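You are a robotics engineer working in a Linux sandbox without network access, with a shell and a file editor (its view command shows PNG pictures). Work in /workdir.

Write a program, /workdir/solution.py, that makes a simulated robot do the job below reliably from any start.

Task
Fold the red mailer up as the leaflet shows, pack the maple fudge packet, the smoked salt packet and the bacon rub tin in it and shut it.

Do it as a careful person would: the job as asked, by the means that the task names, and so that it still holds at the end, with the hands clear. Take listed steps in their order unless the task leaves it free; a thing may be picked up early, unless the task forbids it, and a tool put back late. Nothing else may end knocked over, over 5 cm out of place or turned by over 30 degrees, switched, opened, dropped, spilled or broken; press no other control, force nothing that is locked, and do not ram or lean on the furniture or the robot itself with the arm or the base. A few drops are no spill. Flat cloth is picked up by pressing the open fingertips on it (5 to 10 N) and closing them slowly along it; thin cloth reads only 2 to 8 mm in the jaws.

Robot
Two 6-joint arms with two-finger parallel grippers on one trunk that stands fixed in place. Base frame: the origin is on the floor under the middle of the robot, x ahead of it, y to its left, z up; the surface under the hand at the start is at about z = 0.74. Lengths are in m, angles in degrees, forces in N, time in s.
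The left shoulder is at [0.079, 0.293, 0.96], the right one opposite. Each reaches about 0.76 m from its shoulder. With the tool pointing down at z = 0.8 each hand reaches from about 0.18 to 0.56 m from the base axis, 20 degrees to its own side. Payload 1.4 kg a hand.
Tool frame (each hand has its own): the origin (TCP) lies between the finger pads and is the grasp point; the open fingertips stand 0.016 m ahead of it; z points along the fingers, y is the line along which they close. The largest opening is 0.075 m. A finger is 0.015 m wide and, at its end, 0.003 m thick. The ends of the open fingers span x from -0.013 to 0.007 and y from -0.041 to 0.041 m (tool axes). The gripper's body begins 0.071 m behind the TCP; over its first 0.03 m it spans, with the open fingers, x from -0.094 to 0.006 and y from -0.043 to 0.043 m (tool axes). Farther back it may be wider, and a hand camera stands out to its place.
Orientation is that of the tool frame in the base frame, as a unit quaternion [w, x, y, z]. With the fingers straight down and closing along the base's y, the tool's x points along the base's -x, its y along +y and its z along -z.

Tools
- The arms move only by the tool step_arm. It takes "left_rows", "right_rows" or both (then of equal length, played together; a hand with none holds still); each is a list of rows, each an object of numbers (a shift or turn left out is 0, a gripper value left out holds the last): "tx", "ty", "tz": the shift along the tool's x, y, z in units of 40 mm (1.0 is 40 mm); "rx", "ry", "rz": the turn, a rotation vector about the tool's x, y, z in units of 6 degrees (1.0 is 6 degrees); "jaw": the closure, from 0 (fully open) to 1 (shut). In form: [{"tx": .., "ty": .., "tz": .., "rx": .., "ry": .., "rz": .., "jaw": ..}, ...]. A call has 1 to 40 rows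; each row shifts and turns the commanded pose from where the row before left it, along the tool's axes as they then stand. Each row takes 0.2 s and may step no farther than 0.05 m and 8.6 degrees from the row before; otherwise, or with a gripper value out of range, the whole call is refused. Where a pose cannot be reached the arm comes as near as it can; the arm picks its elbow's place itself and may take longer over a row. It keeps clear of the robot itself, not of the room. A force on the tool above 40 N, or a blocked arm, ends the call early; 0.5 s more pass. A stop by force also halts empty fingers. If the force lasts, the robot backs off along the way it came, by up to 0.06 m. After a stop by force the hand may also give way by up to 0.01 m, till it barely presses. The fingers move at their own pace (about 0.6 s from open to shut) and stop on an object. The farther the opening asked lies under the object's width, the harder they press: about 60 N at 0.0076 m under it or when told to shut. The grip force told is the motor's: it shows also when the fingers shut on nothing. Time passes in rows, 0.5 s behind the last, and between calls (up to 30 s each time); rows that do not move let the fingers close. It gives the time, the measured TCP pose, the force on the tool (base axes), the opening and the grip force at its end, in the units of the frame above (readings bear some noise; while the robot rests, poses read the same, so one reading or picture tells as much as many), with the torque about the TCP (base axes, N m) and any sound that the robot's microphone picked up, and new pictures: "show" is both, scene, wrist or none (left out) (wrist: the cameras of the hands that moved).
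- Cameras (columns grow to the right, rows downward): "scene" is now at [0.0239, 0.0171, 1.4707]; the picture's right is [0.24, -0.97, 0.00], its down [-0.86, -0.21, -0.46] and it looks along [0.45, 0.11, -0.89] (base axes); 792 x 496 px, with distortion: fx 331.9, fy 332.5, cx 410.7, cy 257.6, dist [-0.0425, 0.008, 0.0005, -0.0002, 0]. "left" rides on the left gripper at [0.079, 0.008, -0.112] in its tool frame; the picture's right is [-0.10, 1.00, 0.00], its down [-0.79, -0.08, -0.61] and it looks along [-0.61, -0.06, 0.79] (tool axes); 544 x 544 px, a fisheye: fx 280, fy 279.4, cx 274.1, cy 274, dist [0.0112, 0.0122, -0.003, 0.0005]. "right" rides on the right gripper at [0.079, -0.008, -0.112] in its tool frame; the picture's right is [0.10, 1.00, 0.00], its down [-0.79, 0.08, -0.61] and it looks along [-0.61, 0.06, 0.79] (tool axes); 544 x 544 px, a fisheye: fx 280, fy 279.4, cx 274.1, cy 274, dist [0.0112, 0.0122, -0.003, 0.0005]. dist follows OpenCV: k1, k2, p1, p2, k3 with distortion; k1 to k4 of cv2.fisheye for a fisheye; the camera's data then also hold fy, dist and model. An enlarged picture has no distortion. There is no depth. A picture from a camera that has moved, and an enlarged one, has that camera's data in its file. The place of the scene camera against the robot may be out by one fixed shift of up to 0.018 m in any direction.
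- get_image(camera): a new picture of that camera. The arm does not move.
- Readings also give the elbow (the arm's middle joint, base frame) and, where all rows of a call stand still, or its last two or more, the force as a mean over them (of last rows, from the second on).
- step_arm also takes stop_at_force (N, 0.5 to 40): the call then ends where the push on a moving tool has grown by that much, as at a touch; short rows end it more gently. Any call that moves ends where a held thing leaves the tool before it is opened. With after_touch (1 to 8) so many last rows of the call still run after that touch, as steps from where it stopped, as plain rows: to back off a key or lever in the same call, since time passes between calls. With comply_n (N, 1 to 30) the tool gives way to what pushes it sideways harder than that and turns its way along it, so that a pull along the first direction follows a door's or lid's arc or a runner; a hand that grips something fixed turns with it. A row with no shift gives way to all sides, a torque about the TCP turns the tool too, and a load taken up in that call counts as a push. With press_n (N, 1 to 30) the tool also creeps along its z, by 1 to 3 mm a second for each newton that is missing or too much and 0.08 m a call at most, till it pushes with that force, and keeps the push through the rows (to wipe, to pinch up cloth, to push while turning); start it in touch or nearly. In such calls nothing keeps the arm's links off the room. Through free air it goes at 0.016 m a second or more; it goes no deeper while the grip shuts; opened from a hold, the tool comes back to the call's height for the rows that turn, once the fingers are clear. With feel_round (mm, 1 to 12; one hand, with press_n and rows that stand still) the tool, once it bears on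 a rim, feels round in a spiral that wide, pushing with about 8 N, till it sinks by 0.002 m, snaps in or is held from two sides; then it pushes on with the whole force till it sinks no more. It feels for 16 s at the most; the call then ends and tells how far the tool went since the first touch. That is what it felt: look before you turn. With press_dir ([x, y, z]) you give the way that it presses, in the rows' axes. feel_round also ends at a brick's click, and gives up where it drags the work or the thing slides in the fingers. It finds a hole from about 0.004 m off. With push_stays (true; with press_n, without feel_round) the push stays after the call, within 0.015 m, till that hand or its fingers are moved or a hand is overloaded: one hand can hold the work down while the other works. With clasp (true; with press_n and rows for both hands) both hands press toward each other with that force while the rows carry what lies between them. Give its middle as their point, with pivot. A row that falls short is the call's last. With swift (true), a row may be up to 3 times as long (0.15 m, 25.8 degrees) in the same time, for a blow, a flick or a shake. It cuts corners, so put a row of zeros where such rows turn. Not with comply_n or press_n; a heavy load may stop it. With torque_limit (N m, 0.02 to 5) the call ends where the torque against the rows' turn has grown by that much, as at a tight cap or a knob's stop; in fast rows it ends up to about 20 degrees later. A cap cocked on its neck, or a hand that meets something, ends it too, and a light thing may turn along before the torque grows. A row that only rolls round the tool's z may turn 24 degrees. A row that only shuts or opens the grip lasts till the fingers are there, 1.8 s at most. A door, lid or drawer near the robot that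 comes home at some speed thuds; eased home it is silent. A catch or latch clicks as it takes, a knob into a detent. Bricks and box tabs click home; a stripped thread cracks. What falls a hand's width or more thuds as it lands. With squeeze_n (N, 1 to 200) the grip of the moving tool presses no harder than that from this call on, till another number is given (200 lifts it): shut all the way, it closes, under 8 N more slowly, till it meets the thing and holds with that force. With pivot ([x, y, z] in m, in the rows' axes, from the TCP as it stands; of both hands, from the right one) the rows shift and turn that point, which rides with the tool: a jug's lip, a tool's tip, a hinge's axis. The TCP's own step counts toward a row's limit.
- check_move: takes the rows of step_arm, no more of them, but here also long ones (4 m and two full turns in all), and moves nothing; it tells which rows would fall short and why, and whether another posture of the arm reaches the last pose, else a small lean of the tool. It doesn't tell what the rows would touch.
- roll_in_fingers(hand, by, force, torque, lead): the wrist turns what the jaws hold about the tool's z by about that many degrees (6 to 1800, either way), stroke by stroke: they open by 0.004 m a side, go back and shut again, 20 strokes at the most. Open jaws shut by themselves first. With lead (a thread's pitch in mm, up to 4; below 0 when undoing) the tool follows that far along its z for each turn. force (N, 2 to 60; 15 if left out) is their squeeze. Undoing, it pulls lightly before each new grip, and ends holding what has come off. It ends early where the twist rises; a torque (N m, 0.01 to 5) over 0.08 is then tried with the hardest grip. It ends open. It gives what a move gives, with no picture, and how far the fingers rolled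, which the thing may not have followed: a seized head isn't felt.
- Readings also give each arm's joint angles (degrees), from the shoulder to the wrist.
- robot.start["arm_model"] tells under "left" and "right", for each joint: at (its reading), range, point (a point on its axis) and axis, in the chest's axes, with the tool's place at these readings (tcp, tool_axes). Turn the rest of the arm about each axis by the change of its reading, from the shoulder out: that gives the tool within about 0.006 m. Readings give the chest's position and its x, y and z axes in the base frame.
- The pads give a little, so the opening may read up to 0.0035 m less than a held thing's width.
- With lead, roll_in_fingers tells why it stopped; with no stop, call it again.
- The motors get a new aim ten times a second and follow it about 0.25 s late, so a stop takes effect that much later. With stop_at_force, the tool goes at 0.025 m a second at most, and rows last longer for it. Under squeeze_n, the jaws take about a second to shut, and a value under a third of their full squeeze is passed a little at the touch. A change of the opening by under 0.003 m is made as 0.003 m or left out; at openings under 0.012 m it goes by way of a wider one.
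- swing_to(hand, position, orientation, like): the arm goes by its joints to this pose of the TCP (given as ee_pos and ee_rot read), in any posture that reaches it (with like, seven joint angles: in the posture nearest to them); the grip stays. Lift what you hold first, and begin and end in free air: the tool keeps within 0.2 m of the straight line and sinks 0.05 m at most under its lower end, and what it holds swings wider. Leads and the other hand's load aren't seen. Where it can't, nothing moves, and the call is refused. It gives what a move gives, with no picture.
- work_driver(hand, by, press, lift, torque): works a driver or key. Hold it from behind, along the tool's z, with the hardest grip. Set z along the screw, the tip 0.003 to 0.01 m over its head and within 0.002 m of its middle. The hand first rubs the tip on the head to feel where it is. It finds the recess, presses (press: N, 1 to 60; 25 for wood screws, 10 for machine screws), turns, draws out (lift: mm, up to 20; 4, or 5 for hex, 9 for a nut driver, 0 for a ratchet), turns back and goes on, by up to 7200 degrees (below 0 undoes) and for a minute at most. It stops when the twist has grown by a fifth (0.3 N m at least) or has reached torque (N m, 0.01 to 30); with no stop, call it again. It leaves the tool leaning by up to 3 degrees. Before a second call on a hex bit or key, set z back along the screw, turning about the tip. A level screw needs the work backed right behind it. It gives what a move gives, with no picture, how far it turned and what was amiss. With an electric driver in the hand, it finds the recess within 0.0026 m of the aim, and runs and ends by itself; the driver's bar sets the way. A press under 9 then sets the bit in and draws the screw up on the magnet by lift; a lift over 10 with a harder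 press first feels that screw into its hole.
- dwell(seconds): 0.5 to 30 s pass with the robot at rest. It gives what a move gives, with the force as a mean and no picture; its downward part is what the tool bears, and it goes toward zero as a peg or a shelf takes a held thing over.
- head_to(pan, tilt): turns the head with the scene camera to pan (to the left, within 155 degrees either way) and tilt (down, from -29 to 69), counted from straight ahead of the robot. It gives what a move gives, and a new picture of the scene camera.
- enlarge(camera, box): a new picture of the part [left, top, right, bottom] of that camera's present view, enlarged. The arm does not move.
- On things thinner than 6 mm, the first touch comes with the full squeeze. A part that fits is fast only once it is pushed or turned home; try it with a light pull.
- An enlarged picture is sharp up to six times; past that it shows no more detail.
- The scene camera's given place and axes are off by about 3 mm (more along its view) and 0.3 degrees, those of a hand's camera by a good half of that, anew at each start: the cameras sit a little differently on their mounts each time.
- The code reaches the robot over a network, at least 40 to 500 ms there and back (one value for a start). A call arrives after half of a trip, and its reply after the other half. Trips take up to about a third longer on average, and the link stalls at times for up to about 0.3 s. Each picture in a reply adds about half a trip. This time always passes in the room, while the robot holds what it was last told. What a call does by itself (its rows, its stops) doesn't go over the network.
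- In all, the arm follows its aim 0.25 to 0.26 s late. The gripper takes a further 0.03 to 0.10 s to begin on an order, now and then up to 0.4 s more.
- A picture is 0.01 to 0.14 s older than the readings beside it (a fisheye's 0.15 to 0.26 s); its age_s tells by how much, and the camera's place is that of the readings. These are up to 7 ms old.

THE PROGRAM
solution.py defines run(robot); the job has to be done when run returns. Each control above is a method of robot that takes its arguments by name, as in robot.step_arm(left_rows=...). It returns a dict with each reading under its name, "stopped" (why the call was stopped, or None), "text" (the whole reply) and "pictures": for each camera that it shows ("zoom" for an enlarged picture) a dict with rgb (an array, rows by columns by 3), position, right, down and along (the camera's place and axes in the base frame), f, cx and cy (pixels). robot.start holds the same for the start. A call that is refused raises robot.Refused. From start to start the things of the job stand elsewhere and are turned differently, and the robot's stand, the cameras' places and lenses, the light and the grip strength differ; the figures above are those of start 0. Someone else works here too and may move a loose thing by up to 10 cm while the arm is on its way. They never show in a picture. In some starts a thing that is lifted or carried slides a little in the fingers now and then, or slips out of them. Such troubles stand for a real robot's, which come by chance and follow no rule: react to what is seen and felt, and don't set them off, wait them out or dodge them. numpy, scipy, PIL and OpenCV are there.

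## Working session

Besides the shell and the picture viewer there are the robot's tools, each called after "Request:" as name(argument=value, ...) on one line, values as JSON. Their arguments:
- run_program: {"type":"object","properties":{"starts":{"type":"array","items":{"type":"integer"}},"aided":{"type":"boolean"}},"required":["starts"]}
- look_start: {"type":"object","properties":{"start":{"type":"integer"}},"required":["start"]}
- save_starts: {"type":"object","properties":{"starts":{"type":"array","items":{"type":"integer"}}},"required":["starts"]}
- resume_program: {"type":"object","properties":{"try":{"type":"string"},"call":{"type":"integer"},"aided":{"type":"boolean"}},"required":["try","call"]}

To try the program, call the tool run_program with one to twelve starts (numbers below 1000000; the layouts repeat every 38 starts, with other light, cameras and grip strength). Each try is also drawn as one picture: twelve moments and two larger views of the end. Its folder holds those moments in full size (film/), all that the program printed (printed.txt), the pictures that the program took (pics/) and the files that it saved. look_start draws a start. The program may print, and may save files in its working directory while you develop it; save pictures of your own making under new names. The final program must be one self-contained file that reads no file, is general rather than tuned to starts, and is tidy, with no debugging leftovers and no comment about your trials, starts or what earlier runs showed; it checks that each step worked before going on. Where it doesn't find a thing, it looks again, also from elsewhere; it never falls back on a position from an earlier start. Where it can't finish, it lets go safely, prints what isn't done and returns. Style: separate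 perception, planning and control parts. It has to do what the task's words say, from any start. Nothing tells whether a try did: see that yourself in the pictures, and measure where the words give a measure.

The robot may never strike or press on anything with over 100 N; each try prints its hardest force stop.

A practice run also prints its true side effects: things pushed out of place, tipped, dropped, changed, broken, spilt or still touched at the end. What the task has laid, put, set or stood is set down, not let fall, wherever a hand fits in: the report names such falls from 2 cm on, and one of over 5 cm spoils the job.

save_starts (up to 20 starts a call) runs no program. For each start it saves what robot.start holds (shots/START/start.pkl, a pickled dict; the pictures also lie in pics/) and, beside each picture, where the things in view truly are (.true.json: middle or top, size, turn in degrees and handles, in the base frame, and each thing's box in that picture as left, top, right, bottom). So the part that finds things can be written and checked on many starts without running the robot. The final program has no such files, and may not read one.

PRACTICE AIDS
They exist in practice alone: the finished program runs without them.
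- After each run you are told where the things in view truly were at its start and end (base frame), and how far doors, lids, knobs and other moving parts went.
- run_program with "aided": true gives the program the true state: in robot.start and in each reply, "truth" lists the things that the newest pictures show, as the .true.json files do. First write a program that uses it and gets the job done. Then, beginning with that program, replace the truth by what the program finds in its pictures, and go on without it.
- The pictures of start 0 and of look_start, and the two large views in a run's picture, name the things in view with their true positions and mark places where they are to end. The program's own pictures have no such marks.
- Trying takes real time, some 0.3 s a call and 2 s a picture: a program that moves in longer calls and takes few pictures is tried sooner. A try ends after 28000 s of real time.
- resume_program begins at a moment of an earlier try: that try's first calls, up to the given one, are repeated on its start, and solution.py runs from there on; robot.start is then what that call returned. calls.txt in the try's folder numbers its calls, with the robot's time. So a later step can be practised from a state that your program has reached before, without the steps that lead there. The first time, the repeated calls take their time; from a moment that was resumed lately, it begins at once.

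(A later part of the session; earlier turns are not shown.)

```bash
cd /workdir/dev; cat bk.sh; ./bk.sh; wc -l src/*; cat build.sh; cat src/60_job.py
```

```text
#!/bin/bash
cd /workdir; tar czf backup/dev_$(date +%H%M).tgz dev/src dev/*.py dev/*.sh NOTES.md
   154 src/00_head.py
   170 src/10_model.py
   262 src/20_control.py
   366 src/30_vision.py
   270 src/35_sight.py
   246 src/40_paths.py
   189 src/45_room.py
   182 src/50_hands.py
   631 src/60_job.py
  2470 total
#!/bin/bash
# build.sh [RUN STAGE|- ] [STOP] : development build
cd /workdir/dev
{ cat src/*.py; cat devtail.py ${STAGEFILE:-stages.py}
if [ -n "$1" ] && [ "$1" != - ]; then if [ ${#1} = 3 ]; then echo "RESUME=('$1_start%d'%startno(),'$2')"; else echo "RESUME=('$1','$2')"; fi; grep "=== $2 " ../runs/$1*/log.txt | cut -c9- | tr '\n' ' ' >&2; else echo RESUME=None; fi; echo "STOP='$3'"; } > ../solution.py
python -m py_compile ../solution.py
# ==========================================================================================
# The job
# ==========================================================================================

class Job:
    """The steps of the job. Each is checked in a picture, and tried again till it has worked."""

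    MAIN_GRIP = FrontGrip(RIGHT, 32, 32, RIGHT, 24)
    HOLDING_GRIPS = {side: FrontGrip(side, side * 50, 32, side) for side in (LEFT, RIGHT)}

    def __init__(self, robot):
        self.robot, self.body = robot, Body(robot)
        self.sight = Sight(robot, self.body.arms)
        self.hands, self.tracker = Hands(self.body, self.sight), self.sight.tracker
        self.packed = set()

    def angle(self, crease):
        return self.tracker.angles[crease]

    def measured(self, crease, *others):
        self.sight.measure(crease, *others)
        return self.angle(crease)

    def achieve(self, aim, done, act, tries=4):
        """Act till `done` tells that the aim is reached."""
        for attempt in range(tries + 1):
            try:
                if done():
                    return
                if attempt < tries:
                    self.say(aim)  #dev
                    act()
            except Setback as setback:
                print(f"While trying to {aim}: {setback}")
                self.hands.back_off()
        raise Failure(f"could not {aim}")

    # ---------------------------------------------------------------- looking round

    def survey(self):
        for side in (LEFT, RIGHT):
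            self.body.travel(SIDE_NAME[side], [Hands.resting_way(side)])
        for pan in (0, 25, -25):
            self.robot.head_to(pan=pan, tilt=62)
            if self.sight.find_mailer(anywhere=True):
                return self.sight.map_table()
        raise Failure("the mailer was not found")

    def find_items(self, items):
        """Look for the items from the head, and for any that is missing from the hands."""
        hands, sight = self.hands, self.sight
        hands.stand_by(*(side for side in (LEFT, RIGHT) if side != hands.holder))
        picture = sight.picture("scene")
        missing = [item for item in items if not sight.find_item(item, picture)]
        for (x, y), side in itertools.product(((330, 380), (440, 200)), (LEFT, RIGHT)):
            if missing:
                hands.let_go()
                hands.travel(side, Way(Pose((x, -side * y, 220), turn(Z, -90) @ stance(side, 0, 15, -90)), width=OPEN), WORLD)
                picture = sight.picture(SIDE_NAME[side])
                missing = [item for item in missing if not sight.find_item(item, picture)]
                hands.stand_by(side)
        if missing:
            raise Setback(f"the {missing[0].name} was not found")

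    # ---------------------------------------------------------------- moving things about

    def move_aside(self, item, zone):
        """Put an item down outside the zone, where it is easy to take."""
        hands, here = self.hands, self.sight.items[item]
        hands.let_go()
        plan = parking(hands.room(item), self.sight, item, zone)
        if plan is None:
            shift = parking_spots(self.sight, item, zone, LEFT if here.p[1] > 0 else RIGHT)[0] - here.p
            return hands.drag(item, shift * 90 / max(norm(shift), 90))
        grasp, place = plan
        self.say(f"park {item.name} {here.p} {here.yaw:.0f} -> {place.p} {place.yaw:.0f}")  #dev
        hands.pick_up(item, grasp)
        hands.set_down(item, grasp, place, 40, 24)

    def clear(self, zone):
        """Take the items out of a zone."""
        distances, loose = BENCH.distances(BENCH.mask(zone)), [item for item in ITEMS if item not in self.packed]

        def in_the_way():
            places = self.sight.items
            return [item for item in loose if distances[BENCH.cells(places[item](item.outline))].min() < 14]

        def is_clear():
            self.find_items(loose)
            return not in_the_way()

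        self.achieve("clear the table", is_clear, lambda: self.move_aside(in_the_way()[0], zone), 9)

    def flat_place(self):
        return working_place(self.sight.table, -112, FLAT_ZONE)

    def box_place(self):
        return working_place(self.sight.table, -90, BOX_ZONE)

    def make_room(self, goal):
        """Clear the items off the mailer's way to a place."""
        zone = swept(self.tracker, route(self.sight.table, self.tracker.place, goal)) + list(map(self.box_place(), BOX_ZONE))
        self.clear(zone + list(map(self.flat_place(), FLAT_ZONE)) if self.angle("back wall") < 60 else zone)

    def shift_mailer(self, goal, last_grip):
        """Slide the mailer by its front wall to a place. It ends held with the last grip."""
        hands = self.hands
        for _ in range(6):
            self.make_room(goal)
            grip, places = farthest_carry(self.body.arms, route(self.sight.table, self.tracker.place, goal), last_grip)
            hands.pinch(grip)
            if norm(self.tracker.place.p - places[0].p) < 30:
                ways = [slack(grip.pinch(90), 6 * Z).seen_from(place) for place in places]
                self.tracker.expect_place(places[len(places) // 2], 40, 15)
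                hands.move(grip.side, ways + [grip.pinch(90).seen_from(places[-1])], WORLD, step=16, swing=4, rest=2)
                hands.check_pinch(grip.side, "front wall")
                self.tracker.expect_place(places[-1], 6, 3)
                self.say(f"carried {grip.side} {grip.x} {len(places)} to {places[-1].p} {places[-1].yaw:.0f}")  #dev
                if grip is last_grip and norm(places[-1].twist_to(goal)) < 1e-3:
                    return self.sight.measure()
            hands.let_go()
            self.sight.measure("front wall")
        raise Setback("the mailer could not be brought to its place")

    # ---------------------------------------------------------------- front and back wall

    def bite(self, grip):
        """Close the fingers across the low front wall and roll it up."""
        hands, side, first, roll = self.hands, grip.side, self.angle("front wall"), 28
        span, (down, forward) = 66 * cos(first), (21, 7) if first < 9 else (19, 5)
        climb = grip.climb(first, roll, 14) if first > 5 else []
        try:
            hands.move(side, [slack(grip.bite(0), 6 * Z), grip.bite(0), grip.bite(0, OPEN, down, 0, -2),
                              grip.bite(0, OPEN, down, forward / 2, -2)], step=8, rest=2)
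            hands.move(side, [grip.bite(0, span + 2, down, forward, -1, span - 8)], rest=4, squeeze_n=18)
            hands.move(side, [grip.bite(angle, span, down, forward * (1 - angle / 40), min(5.5, 2 * angle))
                              for angle in (1, 2, 3.5, 6, 9, 13, 18, 23, roll)])
            if climb:
                hands.move(side, climb, rest=2, squeeze_n=200)
            self.body.wait(3)
            release = [slack(way, width=min(way.width + 30, OPEN)) for way in climb[::-2]]
            release += [grip.bite(angle, width=OPEN) for angle in (24, 12)]
        except Blocked:
            release = [Way(self.tracker.place.inverse() @ hands.arm(side).goal, width=OPEN)]
        hands.move(side, release + [grip.bite(2, width=OPEN)], step=20, rest=0, squeeze_n=200)
        self.tracker.expect_angle("front wall", float(np.interp(first, [0, 10, 21], [10, 25, 62])), 9)

    def raise_front_wall(self):
        """Work the flat front wall up with one hand, in bites that each take a deeper hold of it."""
        hands, arms, goal = self.hands, self.body.arms, self.flat_place()
        self.make_room(goal)
        grip, ease = biting_grip(arms, self.tracker.place, front_grips())
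        self.say(f"bite grip {grip.side} {grip.x} ease {ease:.0f}")  #dev
        shift = goal(BLANK_MIDDLE.p) - self.tracker.place(BLANK_MIDDLE.p)
        if ease < 9 and norm(shift) > 25:
            return hands.drag(None, 55 * unit(shift))
        side, origin = grip.side, self.tracker.place.p
        hands.come_to(side, slack(grip.bite(0), 90 * Z, OPEN))
        for _ in range(5):
            hands.move(side, [slack(grip.bite(0), (25 + self.angle("front wall") / 2) * Z, OPEN)], rest=2)
            self.sight.look(SIDE_NAME[side], "front wall")
            self.say(f"bite {self.angle('front wall'):.1f} {changes(self)}")  #dev
            if (self.angle("front wall") > 45 or norm(self.tracker.place.p - origin) > 45
                    or biting_grip(arms, self.tracker.place, [grip])[1] < min(4, ease - 3)):
                break
            self.bite(grip)
        hands.withdraw(side, 50 * Z)
        hands.stand_by(side)

    def crease_front_wall(self):
        """Bend the front wall well past upright, so that it stays up."""
        grip = self.MAIN_GRIP
        self.hands.move(RIGHT, [grip.pinch(angle, 6) for angle in steps(90, 146, 8)], rest=2)
        self.note("overbent")  #dev
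        self.body.wait(8)
        self.hands.move(RIGHT, [grip.pinch(angle, 3) for angle in (130, 115, 100, 90)], swing=7, rest=2)
        self.sight.measure()

    def start_back_wall(self):
        """Tip the bottom up by the front wall, while the other hand holds the back wall down."""
        hands, grip = self.hands, self.MAIN_GRIP
        self.shift_mailer(self.flat_place(), grip)
        self.crease_front_wall()
        hands.press(LEFT, (-66, 74), stance(LEFT, 30, 0, 0), 19)

        def tipped(angle, lift):
            way = grip.pinch(90 - angle / 6, -lift)
            return way.seen_from(Pose.hinged(PANELS["back wall"].hinge, -X, angle))

        hands.move(RIGHT, [tipped(angle, 3) for angle in steps(0, 34, 6)], rest=2)
        self.note("tipped")  #dev
        self.body.wait(6)
        hands.move(RIGHT, [tipped(angle, 0) for angle in (24, 12)], rest=0)
        hands.withdraw(LEFT, 50 * Z, 60 * Z - 50 * X)
        self.tracker.expect_angle("back wall", 9, 5)
        self.tracker.tipped = True
        hands.let_go()
        hands.stand_by(LEFT)

    def lift_back_wall(self):
        """Wedge a finger under the lid's wing and lift it, while the other hand holds the bottom."""
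        hands, name, last = self.hands, "right lid wing", 80
        hands.press(LEFT, (-45, -4), stance(LEFT, 15, 15, 0), 18)
        self.sight.measure()
        wing = np.clip(self.angle(name), 0, 20)

        def way(angle):
            R = stance(RIGHT, *between({13: (54, 0, -90), 30: (58, -5, -90), 60: (58, -20, -90)}, angle))
            return push(name, {"back wall": angle, name: 20 + 0.7 * wing}, (112 - 0.9 * wing, 186), R, crease="back wall")

        floor = standing_on(vec(118 - 0.5 * wing, 188, 1), way(0).pose.R)
        hands.come_to(RIGHT, Way(floor.shifted(50 * X + 50 * Z), width=0))
        hands.move(RIGHT, [Way(floor.shifted(45 * X + 10 * Z)), Way(floor.shifted(35 * X + 2 * Z)), Way(floor, -2 * X)]
                   + [way(angle) for angle in steps(13, last, 7)], step=9, rest=2)
        self.note("lifted")  #dev
        self.body.wait(6)
        hands.move(RIGHT, [slack(way(angle)) for angle in steps(last, 42, 15)], step=16, rest=0)
        hands.withdraw(RIGHT, 50 * X, 80 * Z + 20 * X)
        hands.withdraw(LEFT, 80 * Z, 40 * Z - 80 * X)
        self.tracker.expect_angle("back wall", 42, 8)
        self.tracker.expect_angle(name, wing + 10, 6)
        hands.stand_by(RIGHT, LEFT)

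    def crease_back_wall(self):
        """Push the lid over till the back wall is well past upright, while the other hand holds a side."""
        hands, last = self.hands, 156
        hands.press(LEFT, (-200, 10), stance(LEFT, 20, 15, -70), 22)

        def way(angle):
            x, y, *lean = between({70: (64, 250, 55, 0), 86: (45, 245, 45, -10), 100: (25, 206, 35, -15),
                                   118: (25, 172, 25, -15), 130: (25, 135, 20, -12), 140: (25, 108, 20, -10)}, angle)
            name = "tuck flap" if y > 229 else "lid" if y > 119 else "back wall"
            return push(name, {"back wall": angle}, (x, y), stance(RIGHT, *lean, -90), crease="back wall")

        first = self.angle("back wall")
        begin = slack(way(first), -14 * unit(way(first).force), 0)
        hands.travel(RIGHT, slack(begin, 50 * X + 10 * Z))
        hands.move(RIGHT, [begin] + [way(angle) for angle in steps(first, last, 4)], step=12, rest=2)
        self.note("pushed")  #dev
        self.body.wait(8)
        hands.move(RIGHT, [slack(way(angle)) for angle in steps(last, 78, 12)], step=18, rest=0)
        hands.withdraw(RIGHT, 50 * Z + 30 * X)
        hands.withdraw(LEFT, 90 * Z)
        for name, angle in (("back wall", 86), ("front wall", 75), ("lid", 5), ("left back ear", -12), ("right back ear", -12)):
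            self.tracker.expect_angle(name, angle, 7)
        hands.stand_by(RIGHT, LEFT)

    def fold_front_wall(self):
        self.achieve("raise the front wall", lambda: self.measured("front wall") > 42, self.raise_front_wall, 10)

    def fold_back_wall(self):
        def act():
            angle = self.angle("back wall")
            step = self.start_back_wall if angle < 5 else self.lift_back_wall if angle < 30 else self.crease_back_wall
            step()

        def is_up():
            unsure = ["front wall"] if self.angle("back wall") < 5 else []
            return self.measured("back wall", *unsure) > 74

        self.achieve("raise the back wall", is_up, act, 8)

    # ---------------------------------------------------------------- ears and sides

    def bring_to_place(self, grip):
        """See to it that the mailer stands at its place, with room around it."""
        goal = self.box_place()
        self.hands.let_go()
        self.sight.measure()
        twist = self.tracker.place.twist_to(goal)
        if norm(twist[:3]) > 22 or np.degrees(norm(twist[3:])) > 6:
            self.shift_mailer(goal, grip)
        else:
            self.make_room(goal)

    def hold_for(self, side, down=10):
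        """Hold the mailer by its front wall with the other hand, while this side is worked on."""
        grip = self.HOLDING_GRIPS[-side]
        if self.hands.grip != grip:
            self.bring_to_place(grip)
        self.hands.pinch(grip, down)

    def hold_down(self, side):
        """Hold the mailer by the top of a rolled wall, which leaves the lid's way free."""
< truncated lines 304-359 >
...for name, angle in (("back wall", 88), ("lid", -7), (part(side, "lid wing"), 3)):
            self.tracker.expect_angle(name, angle, 4)
        hands.stand_by(side)

    def lid_clears(self, side):
        """Whether the back wall is upright, and the lid's wing out of the way of this side's walls."""
        wing = part(side, "lid wing")
        self.sight.measure("back wall", "lid", wing)
        corners = fold(self.tracker.angles)[wing](PANELS[wing].outline)
        return self.angle("back wall") > 81 and corners[np.abs(corners[:, 0]) > 120, 1].min() > 56

    def side_angles(self, side):
        """The angle of a side's outer wall, and how far its inner wall is rolled against that."""
        return self.angle(part(side, "outer wall")), self.angle(part(side, "wall top")) + self.angle(part(side, "inner wall"))

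    def expect_side(self, side, outer, roll, spread):
        for name, angle in (("outer wall", outer), ("wall top", roll / 2), ("inner wall", roll / 2)):
            self.tracker.expect_angle(part(side, name), angle, spread)

    def raise_outer_wall(self, side):
        """Tip the mailer so that a finger gets under the side's far end, and lift that upright."""
        hands, grip = self.hands, self.HOLDING_GRIPS[-side]
        floor = Way(standing_on(vec(side * 216, -8, 1.5), outer_wall_way(side, 0).pose.R), width=0)
        hands.come_to(side, slack(floor, side * 45 * X + 45 * Z))
        hands.move(-side, [grip.pinch(86).seen_from(Pose.hinged(-side * 230 * X, -side * Y, 5))], rest=2)
        hands.move(side, [slack(floor, side * 42 * X + 10 * Z), slack(floor, side * 28 * X), floor], step=9)
        hands.move(-side, [grip.pinch(86), grip.pinch(86, 15)], step=8)
        self.note("wedged")  #dev
        hands.move(side, [outer_wall_way(side, angle) for angle in steps(14, 90, 8)], rest=2)
        self.note("outer up")  #dev

    def roll_side(self, side):
        """Raise a side, from flat or from where it has sprung back to, and roll it over the ears."""
        hands, (outer, roll) = self.hands, self.side_angles(side)
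        self.hold_for(side)
        if roll < 40:
            self.raise_outer_wall(side)
            ways = [roll_way(side, 90, angle) for angle in steps(0, 100, 10)]
        elif roll < 95:
            first = roll_way(side, outer, roll)
            hands.come_to(side, slack(first, 70 * Z + side * 20 * X))
            ways = [slack(first, -12 * unit(first.force))]
            ways += [roll_way(side, *between({0: (outer, roll, 0), 1: (90, 100, 0.7)}, share)) for share in steps(0, 1, 0.2)]
        else:
            first = righting_way(side, min(outer, 70), 0)
            hands.come_to(side, slack(first, -70 * first.pose.R[:, 2]))
            ways = [righting_way(side, *between({0: (min(outer, 70), 0), 1: (90, 1)}, share)) for share in steps(0, 1, 0.2)]
            ways += [righting_way(side, 90, 1, 147)]
        self.expect_side(side, 50, 100, 20)
        hands.move(side, ways, step=9)
        self.note("half rolled")  #dev
        hands.check_lag(side, 26)
        hands.move(side, [roll_way(side, 90, angle) for angle in (115, 130, 145, 160, 175)], step=7, rest=2)
        self.note("rolled")  #dev

    def squeeze_wall(self, side, heard):
        """Squeeze a rolled wall flat and bear down on it, twisting so that the pads slip and the tabs sink in."""
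        hands = self.hands
        hands.move(side, [squeezing_way(side, 0)], rest=5, squeeze_n=10)
        hands.let_go()
        self.note(f"held {hands.arm(side).width:.1f}")  #dev
        hands.move(side, [squeezing_way(side, 0)], rest=6, squeeze_n=32)
        self.note(f"pinched {hands.arm(side).width:.1f}")  #dev
        if not 6.5 < hands.arm(side).width < 12:
            raise Setback("the wall is not rolled round the ears")
        height = 18
        for _ in range(5):
            hands.move(side, [squeezing_way(side, 0, height, 24, twist) for twist in (-8, 10)], rest=1, squeeze_n=9)
            height -= hands.lag(side)[2]
            self.note(f"stroked {hands.arm(side).width:.1f} z{height:.0f} {hands.arm(side).sensed_force}")  #dev
            if self.body.clicks >= heard or height < 2:
                break
        hands.move(side, [squeezing_way(side, 0, max(height, 0) + 5)], rest=1)
        hands.move(side, [squeezing_way(side, 44, max(height, 0) + 5)], rest=1, squeeze_n=200)
        hands.withdraw(side, 85 * Z - 35 * Y)
        self.expect_side(side, 90, 180, 6)
        for wall in ("front", "back"):
            self.tracker.expect_angle(part(side, f"{wall} ear"), 90, 2)

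    def seat_tabs(self, side, heard):
        """Press on the top of a rolled wall till the count of clicks is reached."""
        hands = self.hands
        hands.let_go()
        hands.come_to(side, slack(seating_way(side, 0, 0), 45 * Z))
        for y in (0, -24, 24):
            touch = seating_way(side, y, 0)
            hands.move(side, [slack(touch, 10 * Z), touch, seating_way(side, y, 22)], step=10, rest=3)
            self.note(f"pressed {y} {self.body.clicks - heard}")  #dev
            hands.move(side, [touch, slack(touch, 12 * Z)], rest=0)
            if self.body.clicks >= heard:
                break
        hands.withdraw(side, 40 * Z)

    def fold_side(self, side):
        """Fold a side till both its tabs have clicked, or till it stays down under repeated pressing."""
        hands, heard, pressings = self.hands, self.body.clicks + 2, 0
        self.achieve("straighten the lid", lambda: self.lid_clears(side), lambda: self.straighten_lid(side), 3)

        def is_rolled():
            hands.stand_by(side)
            self.sight.measure(part(side, "outer wall"), part(side, "inner wall"))
            outer, roll = self.side_angles(side)
            return outer > 80 and roll > 160

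        def act():
            nonlocal pressings
            if is_rolled():
                hands.let_go()
                hands.come_to(side, slack(squeezing_way(side, 44), 85 * Z - 35 * Y))
                hands.move(side, [squeezing_way(side, 44)], rest=2)
            else:
                pressings = 0
                self.roll_side(side)
            self.squeeze_wall(side, heard)
            if self.body.clicks >= heard or is_rolled():
                self.seat_tabs(side, heard)
                pressings += 1
            hands.stand_by(side)

        def is_seated():
            return self.body.clicks >= heard or pressings >= 3 and is_rolled()

        self.achieve(f"fold the {SIDE_NAME[side]} side", is_seated, act, 7)
        self.expect_side(side, 90, 180, 2)

    # ---------------------------------------------------------------- packing

    def lies_in_mailer(self, item):
        """Whether an item lies inside, clear of where the lid's wings and the tuck flap come down."""
        x, y, _ = self.tracker.place.inverse()(self.sight.items[item](item.outline)).T
        return np.abs(x).max() < 90 and y.min() > -53 and y.max() < 66

    def put_in(self, item):
        hands, box = self.hands, self.tracker.place
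        here, room, spot = self.sight.items[item], hands.room(item), SLOTS[item]
        eases = {grasp: min(room.grasp_ease(grasp, here), hands.arm(grasp.side).ease(
            [grasp.way().seen_from(box @ packing_place(item, grasp, spot))])) for grasp in packing_grasps(item)}
        grasp = max(eases, key=eases.get)
        if eases[grasp] < 3:
            return self.move_aside(item, [box(rectangle(-170, 170, -130, 130))])
        hands.pick_up(item, grasp)
        place = packing_place(item, grasp, spot)
        hands.travel(grasp.side, slack(grasp.way().seen_from(place), 84 * Z), held=item)
        self.sight.look(SIDE_NAME[grasp.side])
        hands.set_down(item, grasp, self.tracker.place @ place, 84, 8)
        hands.stand_by(grasp.side)

    def pack(self):
        def is_in(item):
            self.sight.measure()
            if not (item in self.sight.items and self.lies_in_mailer(item)
                    and self.sight.check_item(item, self.sight.mailer_picture())):
                self.find_items([item])
            self.item_note(item)  #dev
            return self.lies_in_mailer(item)

        for item in SLOTS:
            self.achieve(f"pack the {item.name}", lambda: is_in(item), lambda: self.put_in(item), 7)
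            self.packed.add(item)

    # ---------------------------------------------------------------- the lid

    def swing_wing(self, side):
        hands, name, last = self.hands, part(side, "lid wing"), 160
        self.hold_for(side, 15)

        def way(angle):
            return wing_way(side, self.tracker.angles, angle)

        def clear_of_wing(angle):
            return slack(way(angle), -14 * unit(way(angle).force), 0)

        first = self.angle(name)
        hands.come_to(side, slack(clear_of_wing(first), side * 45 * X))
        middle = max(first + 10, 70)
        hands.move(side, [clear_of_wing(first)] + [way(angle) for angle in steps(first, middle, 10)], step=10, rest=2)
        self.note(f"{name} half")  #dev
        hands.check_lag(side, 30)
        hands.move(side, [way(angle) for angle in steps(middle, last, 10)], step=10, rest=2)
        self.note(f"{name} pushed from {first:.0f}")  #dev
        self.body.wait(4)
        rest = 0.6 * last
        hands.move(side, [slack(way(angle)) for angle in steps(last, rest - 15, 20)], step=16, rest=0)
        hands.withdraw(side, side * 45 * X + 20 * Z)
        self.tracker.expect_angle(name, rest, 8)
        self.tracker.expect_angle("lid", self.angle("lid"), 4)
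        hands.stand_by(side)

    def bend_tuck(self, side):
        hands, name, last = self.hands, "tuck flap", 84
        self.hold_down(-side)
        first = self.angle("lid"), self.angle(name)
        stages = {0: first, 1: (min(first[0], -6), last), 2: (min(first[0], -3), 0.55 * last)}

        def angles(at):
            return {**self.tracker.angles, **dict(zip(("lid", name), between(stages, at)))}

        hands.come_to(side, lid_pinch(side, name, angles(0), 50, 70))
        hands.move(side, [lid_pinch(side, name, angles(0), 50, back) for back in (35, 0)], rest=2)
        hands.move(side, [lid_pinch(side, name, angles(0), 0)], rest=3)
        hands.check_pinch(side, name)
        self.note("tuck pinched")  #dev
        hands.move(side, [bending_way(side, name, angles(at), min(1, 3 * at)) for at in steps(0, 1, 0.1)], rest=2)
        self.note("tuck bent")  #dev
        self.body.wait(5)
        hands.move(side, [bending_way(side, name, angles(at), 2 - at) for at in steps(1, 2, 0.34)]
                   + [lid_pinch(side, name, angles(2), 30)], rest=1)
        hands.move(side, [lid_pinch(side, name, angles(2), back=60)], step=16, rest=0)
        self.tracker.expect_angle("lid", stages[2][0], 6)
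        self.tracker.expect_angle(name, stages[2][1], 8)
        hands.stand_by(side)

    def grip_corner(self, side):
        """Bend the tuck flap in and close the hand on its corner with the lid. Tell the opening that holds it."""
        hands, at_rest = self.hands, self.tracker.angles
        lid, tuck = at_rest["lid"], at_rest["tuck flap"]
        stages = [stage for stage in ((20, 75, 38), (32, 96, 38)) if stage[0] > lid and stage[1] > tuck]
        stages = [(lid, tuck, 46)] + stages + [(39, 115, 38)]
        ways = [tucking_way(side, at_rest, *between(dict(enumerate(stages)), at)) for at in steps(0, len(stages) - 1, 0.125)]
        behind = vec(0, cos(lid + tuck), sin(lid + tuck))
        hands.come_to(side, slack(ways[0], 15 * behind + 12 * Z + side * 110 * X))
        hands.move(side, [slack(ways[0], 12 * behind), ways[0]], step=10, rest=0)
        for k in range(1, len(ways) - 8, 8):  #dev
            hands.move(side, ways[k:k + 8], step=8, rest=2); self.note("tucking")  #dev
        ways = ways[-8:]  #dev
        hands.move(side, ways, step=8, rest=2)
        self.note("tucked")  #dev
        for width in (33, 27, 21):
            hands.move(side, [corner_way(side, at_rest, 39, width)], step=4, rest=4, squeeze_n=200)
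            self.tracker.expect_angle("lid", 45, 8)
            self.tracker.expect_angle("tuck flap", 112, 15)
            self.note(f"corner {hands.arm(side).width:.1f}")  #dev
            seen = self.sight.look(SIDE_NAME[-side], "lid", "tuck flap")
            self.say(f"   seen {seen} {self.angle('back wall'):.0f} {self.angle('lid'):.0f} {self.angle('tuck flap'):.0f}")  #dev
            if self.angle("tuck flap") > 106:
                return width
        raise Setback("the tuck flap does not bend far enough")

    def shut_lid(self, side):
        hands = self.hands
        self.hold_down(-side)
        width, angles = self.grip_corner(side), {**self.tracker.angles, "back wall": 90}
        hands.move(side, [corner_way(side, angles, lid, width) for lid in steps(39, 55, 4)], step=8, rest=2)  #dev
        self.note("carried")  #dev
        hands.move(side, [corner_way(side, angles, lid, width) for lid in steps(55, 68, 4)], step=8, rest=2)
        self.note("carried")  #dev
        hands.check_lag(side, 22)
        hands.move(side, [lid_way(side, angles, 73, 1.2)], step=5, rest=2)
        self.note("released")  #dev
        hands.check_lag(side, 25)
        hands.move(side, [lid_way(side, angles, lid, 1.5) for lid in steps(73, 90, 5)] + [lid_way(side, angles, 90, 2.5)],
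                   step=8, rest=2)
        self.note("down")  #dev
        self.body.wait(8)
        for name in ("lid", "tuck flap"):
            self.tracker.expect_angle(name, 90, 3)
        hands.withdraw(side, 60 * Z)
        hands.stand_by(side)

    def fold_wings(self):
        for side in (LEFT, RIGHT):
            name = part(side, "lid wing")
            self.achieve(f"turn the {name} in", lambda: self.measured(name) > 88, lambda: self.swing_wing(side))

    def fold_tuck(self):
        def is_bent():
            self.sight.measure("lid", "tuck flap")
            return self.angle("tuck flap") > 28

        self.achieve("bend the tuck flap", is_bent, lambda: self.bend_tuck(RIGHT))

    def is_shut(self):
        """Once the lid has come forward, it is measured from the side."""
        hands = self.hands
        if self.angle("lid") < 20:
            return False
        hands.let_go()
        hands.travel(LEFT, slack(wall_top_way(LEFT), 60 * Z + LEFT * 50 * X))
        for guess in ((self.angle("lid"), self.angle("tuck flap")), (22, 75), (55, 45)):
            for name, angle in zip(("lid", "tuck flap"), guess):
                self.tracker.expect_angle(name, angle, 5)
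            if self.sight.look("left", "lid", "tuck flap"):
                break
        else:
            raise Setback("the lid is not to be seen")
        self.say(f"side view {self.angle('back wall'):.0f} {self.angle('lid'):.0f} {self.angle('tuck flap'):.0f} {changes(self)}")  #dev
        return self.angle("back wall") + self.angle("lid") > 174 and self.angle("tuck flap") > 80

    def shut(self):
        self.achieve("shut the lid", self.is_shut, lambda: self.shut_lid(RIGHT), 4)
        self.hands.stand_by(LEFT, RIGHT)
```

```bash
cd /workdir/dev; sed -n 300,362p src/60_job.py; cat src/50_hands.py
```

```text
        def clear_of_ear(angle):
            return slack(way(angle), -12 * unit(way(angle).force), 0)

        aside, first = side * 45 * X if wall == "back" else side * 15 * X + 50 * Z, self.angle(name)
        hands.come_to(side, slack(clear_of_ear(first), aside + 30 * Z))
        hands.move(side, [slack(clear_of_ear(first), aside), clear_of_ear(first)]
                   + [way(angle) for angle in steps(first, last, 10)], step=10, rest=2)
        self.body.wait(3)
        rest = 0.58 * last
        hands.move(side, [slack(way(angle)) for angle in steps(last, rest - 15, 20)], step=16, rest=0)
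        hands.withdraw(side, side * 45 * X + 10 * Z, side * 15 * X + 50 * Z)
        self.tracker.expect_angle(name, rest, 8)
        self.tracker.expect_angle("back wall", self.angle("back wall"), 5)

    def fold_ears(self, side):
        for wall in ("back", "front"):
            name = part(side, f"{wall} ear")
            self.achieve(f"turn the {name} in", lambda: self.measured(name) > 80, lambda: self.swing_ear(side, wall), 5)
        self.hands.stand_by(side)

    def straighten_lid(self, side):
        """Pinch the lid with its wing, right the back wall and lean the lid back."""
        hands = self.hands
        self.hold_for(side)
        stages = {0: (self.angle("back wall"), self.angle("lid")), 1: (97, 1.7 * np.clip(self.angle("lid"), -10, 0) - 20)}

        def angles(share):
            return dict(zip(("back wall", "lid"), between(stages, share)))

        hands.come_to(side, lid_pinch(side, "lid", angles(0), 60, 110))
        hands.move(side, [lid_pinch(side, "lid", angles(0))], step=16)
        hands.move(side, [lid_pinch(side, "lid", angles(0), 0)], rest=3)
        hands.check_pinch(side, "lid")
        self.note("lid pinched")  #dev
        hands.move(side, [bending_way(side, "lid", angles(share), -share) for share in steps(0, 1, 0.2)], rest=2)
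        self.note("lid bent")  #dev
        self.body.wait(3)
        hands.move(side, [bending_way(side, "lid", angles(0.8), -0.4), lid_pinch(side, "lid", angles(0.55)),
                          lid_pinch(side, "lid", angles(0.55), 50)], rest=1)
        hands.move(side, [lid_pinch(side, "lid", angles(0.55), back=110)], step=20, rest=0)
        for name, angle in (("back wall", 88), ("lid", -7), (part(side, "lid wing"), 3)):
            self.tracker.expect_angle(name, angle, 4)
        hands.stand_by(side)

    def lid_clears(self, side):
        """Whether the back wall is upright, and the lid's wing out of the way of this side's walls."""
        wing = part(side, "lid wing")
        self.sight.measure("back wall", "lid", wing)
        corners = fold(self.tracker.angles)[wing](PANELS[wing].outline)
        return self.angle("back wall") > 81 and corners[np.abs(corners[:, 0]) > 120, 1].min() > 56

    def side_angles(self, side):
        """The angle of a side's outer wall, and how far its inner wall is rolled against that."""
        return self.angle(part(side, "outer wall")), self.angle(part(side, "wall top")) + self.angle(part(side, "inner wall"))

    def expect_side(self, side, outer, roll, spread):
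        for name, angle in (("outer wall", outer), ("wall top", roll / 2), ("inner wall", roll / 2)):
            self.tracker.expect_angle(part(side, name), angle, spread)

    def raise_outer_wall(self, side):
        """Tip the mailer so that a finger gets under the side's far end, and lift that upright."""
        hands, grip = self.hands, self.HOLDING_GRIPS[-side]
        floor = Way(standing_on(vec(side * 216, -8, 1.5), outer_wall_way(side, 0).pose.R), width=0)
# ==========================================================================================
# Control: what the hands can do
# ==========================================================================================

class Hands:
    """Moves the hands, by default in the mailer's frame, and holds the mailer with one of them."""

    def __init__(self, body, sight):
        self.body, self.sight, self.tracker = body, sight, sight.tracker
        self.holder, self.grip = None, None

    def arm(self, side):
        return self.body.arms[SIDE_NAME[side]]

    def room(self, held=None):
        return Room(self.sight, self.body.arms, held)

    def move(self, side, ways, frame=None, **pace):
        frame = frame or self.tracker.place
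        self.body.move(SIDE_NAME[side], [way.seen_from(frame) for way in ways], **pace)

    def lag(self, side):
        """How far a hand stays behind the end of its last way, in the mailer's frame."""
        arm = self.arm(side)
        return self.tracker.place.R.T @ (arm.goal.p - arm.pose.p)

    def check_lag(self, side, most):
        if norm(self.lag(side)) > most:
            raise Setback("the card does not give way as it should")

    def travel(self, side, way, frame=None, held=None):
        """Take a hand through free air to a way."""
        way = way.seen_from(frame or self.tracker.place)
        self.body.travel(SIDE_NAME[side], self.room(held).journey(self.arm(side), way))

    def come_to(self, side, way):
        """Take a hand to a way in free air, and there correct its place by its own camera."""
        for _ in range(3):
            before = self.tracker.place
            self.travel(side, way)
            self.sight.look(SIDE_NAME[side])
            if norm(self.tracker.place.p - before.p) < 30:
                return

    @staticmethod
    def resting_way(side):
        """Where a hand leaves the view of the table free, in the world's frame."""
        return Way(Pose((290, -side * 400, 210), turn(Z, -90) @ stance(side, 10, 0, -60)))

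    def stand_by(self, *sides):
        for side in sides:
            if norm(self.arm(side).goal.p - self.resting_way(side).pose.p) > 40:
                self.travel(side, self.resting_way(side), WORLD)

    def withdraw(self, side, *shifts, width=None, frame=None):
        """Ease off and leave along these shifts."""
        here = Way((frame or self.tracker.place).inverse() @ self.arm(side).goal)
        ways = [slack(here, width=width)] + [slack(here, shift) for shift in np.cumsum(shifts, 0)]
        self.move(side, ways, frame, step=18, rest=0)

    def back_off(self):
        """After a mishap, open both hands and draw them out along their fingers."""
        for side in sorted((LEFT, RIGHT), key=lambda side: side == self.holder):
            arm = self.arm(side)
            try:
                if norm(arm.goal.p - self.resting_way(side).pose.p) > 40:
                    width = min(arm.width + 30, OPEN) if arm.width > 1 else None
                    self.withdraw(side, -35 * arm.goal.R[:, 2], 45 * unit(Z - arm.goal.R[:, 2]), width=width, frame=WORLD)
                    self.stand_by(side)
            except Blocked:
                continue
        self.holder = self.grip = None

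    def press(self, side, spot, R, force):
        """Hold the flat card down with the fingertips."""
        touch = Way(standing_on(vec(*spot, CARD), R), width=0)
        self.come_to(side, slack(touch, 75 * Z))
        self.move(side, [slack(touch, 8 * Z), touch, Way(touch.pose, -force * Z)], step=10)
        self.tracker.tipped = False

    def drag(self, item, shift):
        """Slide an item, or without one the flat mailer, with a fingertip on its top. The shift is in the world's frame."""
        def top():
            return self.sight.items[item](Item.HEIGHT * Z) if item else self.tracker.place(BLANK_MIDDLE(CARD * Z))

        point = top()
        tip, ease = easiest(self.body.arms, fingertips(),
                            lambda tip: [tip.way(at) for at in (point, point + 45 * Z, point + shift)])
        if ease < -5:
            raise Setback("no hand reaches that far")
        side, force = tip.side, 2.5 * unit(shift) - 5 * Z
        self.stand_by(-side)
        self.travel(side, tip.way(point + 60 * Z), WORLD)
        if item:
            self.look_at(item, side)
        else:
            self.sight.look(SIDE_NAME[side])
        point = top()
        self.move(side, [tip.way(point + 8 * Z), tip.way(point), tip.way(point, -5 * Z), tip.way(point, force),
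                         tip.way(point + shift, force), tip.way(point + shift, -5 * Z)], WORLD, step=8)
        self.withdraw(side, 50 * Z, frame=WORLD)
        self.stand_by(side)

    def check_pinch(self, side, name):
        if not 1 < self.arm(side).width < 7:
            raise Setback(f"the {name} is not between the fingers")

    def pinch(self, grip, down=0.0):
        """Hold the mailer by its front wall."""
        side = grip.side
        if self.grip != grip:
            self.let_go()
            self.stand_by(-side)
            slant = -31 * cos(min(self.tracker.angles["front wall"], 90)) * Y
            self.come_to(side, slack(grip.pinch(90, height=95), slant, 72))
            self.holder, self.grip = side, grip
            self.move(side, [slack(grip.pinch(90, height=height), slant) for height in (70, grip.height)], rest=2)
            self.move(side, [grip.pinch(90, width=0)], rest=3, squeeze_n=200)
            self.check_pinch(side, "front wall")
            self.tracker.expect_angle("front wall", 89, 2)
        if down:
            self.move(side, [grip.pinch(88, down)], rest=2)

    def hold_down(self, side):
        """Hold the mailer with the fingertips on the top of a rolled wall."""
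        hold = wall_top_way(side)
        self.let_go()
        self.come_to(side, slack(hold, 35 * Z + side * 30 * X))
        self.holder = side
        self.move(side, [slack(hold, 12 * Z + side * 5 * X), slack(hold), hold], step=8, rest=2)
        print('   hold_down', self.lag(side))  #dev
        self.check_lag(side, 20)

    def let_go(self):
        """Take the hand that holds the mailer off it, and aside."""
        side = self.holder
        if self.grip:
            self.move(side, [self.grip.pinch(90), self.grip.pinch(90, width=50)], rest=1)
        if side:
            self.withdraw(side, (75 if self.grip else 50) * Z)
            self.holder = self.grip = None
            self.stand_by(side)

    def look_at(self, item, side):
        """Correct an item's place by the camera of a hand that is above it."""
        picture = self.sight.picture(SIDE_NAME[side])
        if not (self.sight.check_item(item, picture) or self.sight.find_item(item, picture)):
            raise Setback(f"the {item.name} is not where it was")

    def pick_up(self, item, grasp):
        """Take an item off the table, after a look at it from right above."""
        sight, side = self.sight, grasp.side
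        for _ in range(3):
            before = sight.items[item]
            self.travel(side, grasp.way(55, OPEN), before)
            self.look_at(item, side)
            place = sight.items[item] = item.nearest_alike(sight.items[item], before)
            if norm(place.p - before.p) < 20 and abs(wrap(place.yaw - before.yaw)) < 15:
                break
            if self.room(item).grasp_ease(grasp, place) < -2:
                raise Setback(f"the {item.name} has been moved")
        self.move(side, [grasp.way(height, min(item.width + 28, OPEN)) for height in (35, 0)], place, step=10, rest=2)
        self.move(side, [grasp.way(0, 0)], place, rest=5, squeeze_n=15)
        self.check_hold(side, item)
        self.move(side, [grasp.way(40)], place, step=10)
        self.check_hold(side, item)

    def check_hold(self, side, item):
        if abs(self.arm(side).width + 1.5 - item.width) > 4.5:
            raise Setback(f"the {item.name} is not in the fingers")

    def set_down(self, item, grasp, place, height, play):
        """Carry the item to above a place, let it down there, and open the fingers by some play."""
        side, touch = grasp.side, grasp.way().seen_from(place)
        self.travel(side, slack(touch, height * Z), WORLD, item)
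        self.check_hold(side, item)
        self.move(side, [slack(touch, 8 * Z), Way(touch.pose, -2 * Z)], WORLD, step=10, rest=2)
        self.move(side, [Way(touch.pose, width=self.arm(side).width + play)], WORLD, rest=2, squeeze_n=200)
        self.sight.items[item] = Pose((*place.p[:2], 0), turn(Z, place.yaw))
        self.withdraw(side, 30 * unit(Z - touch.pose.R[:, 2]), (height - 25) * Z, frame=WORLD)
```

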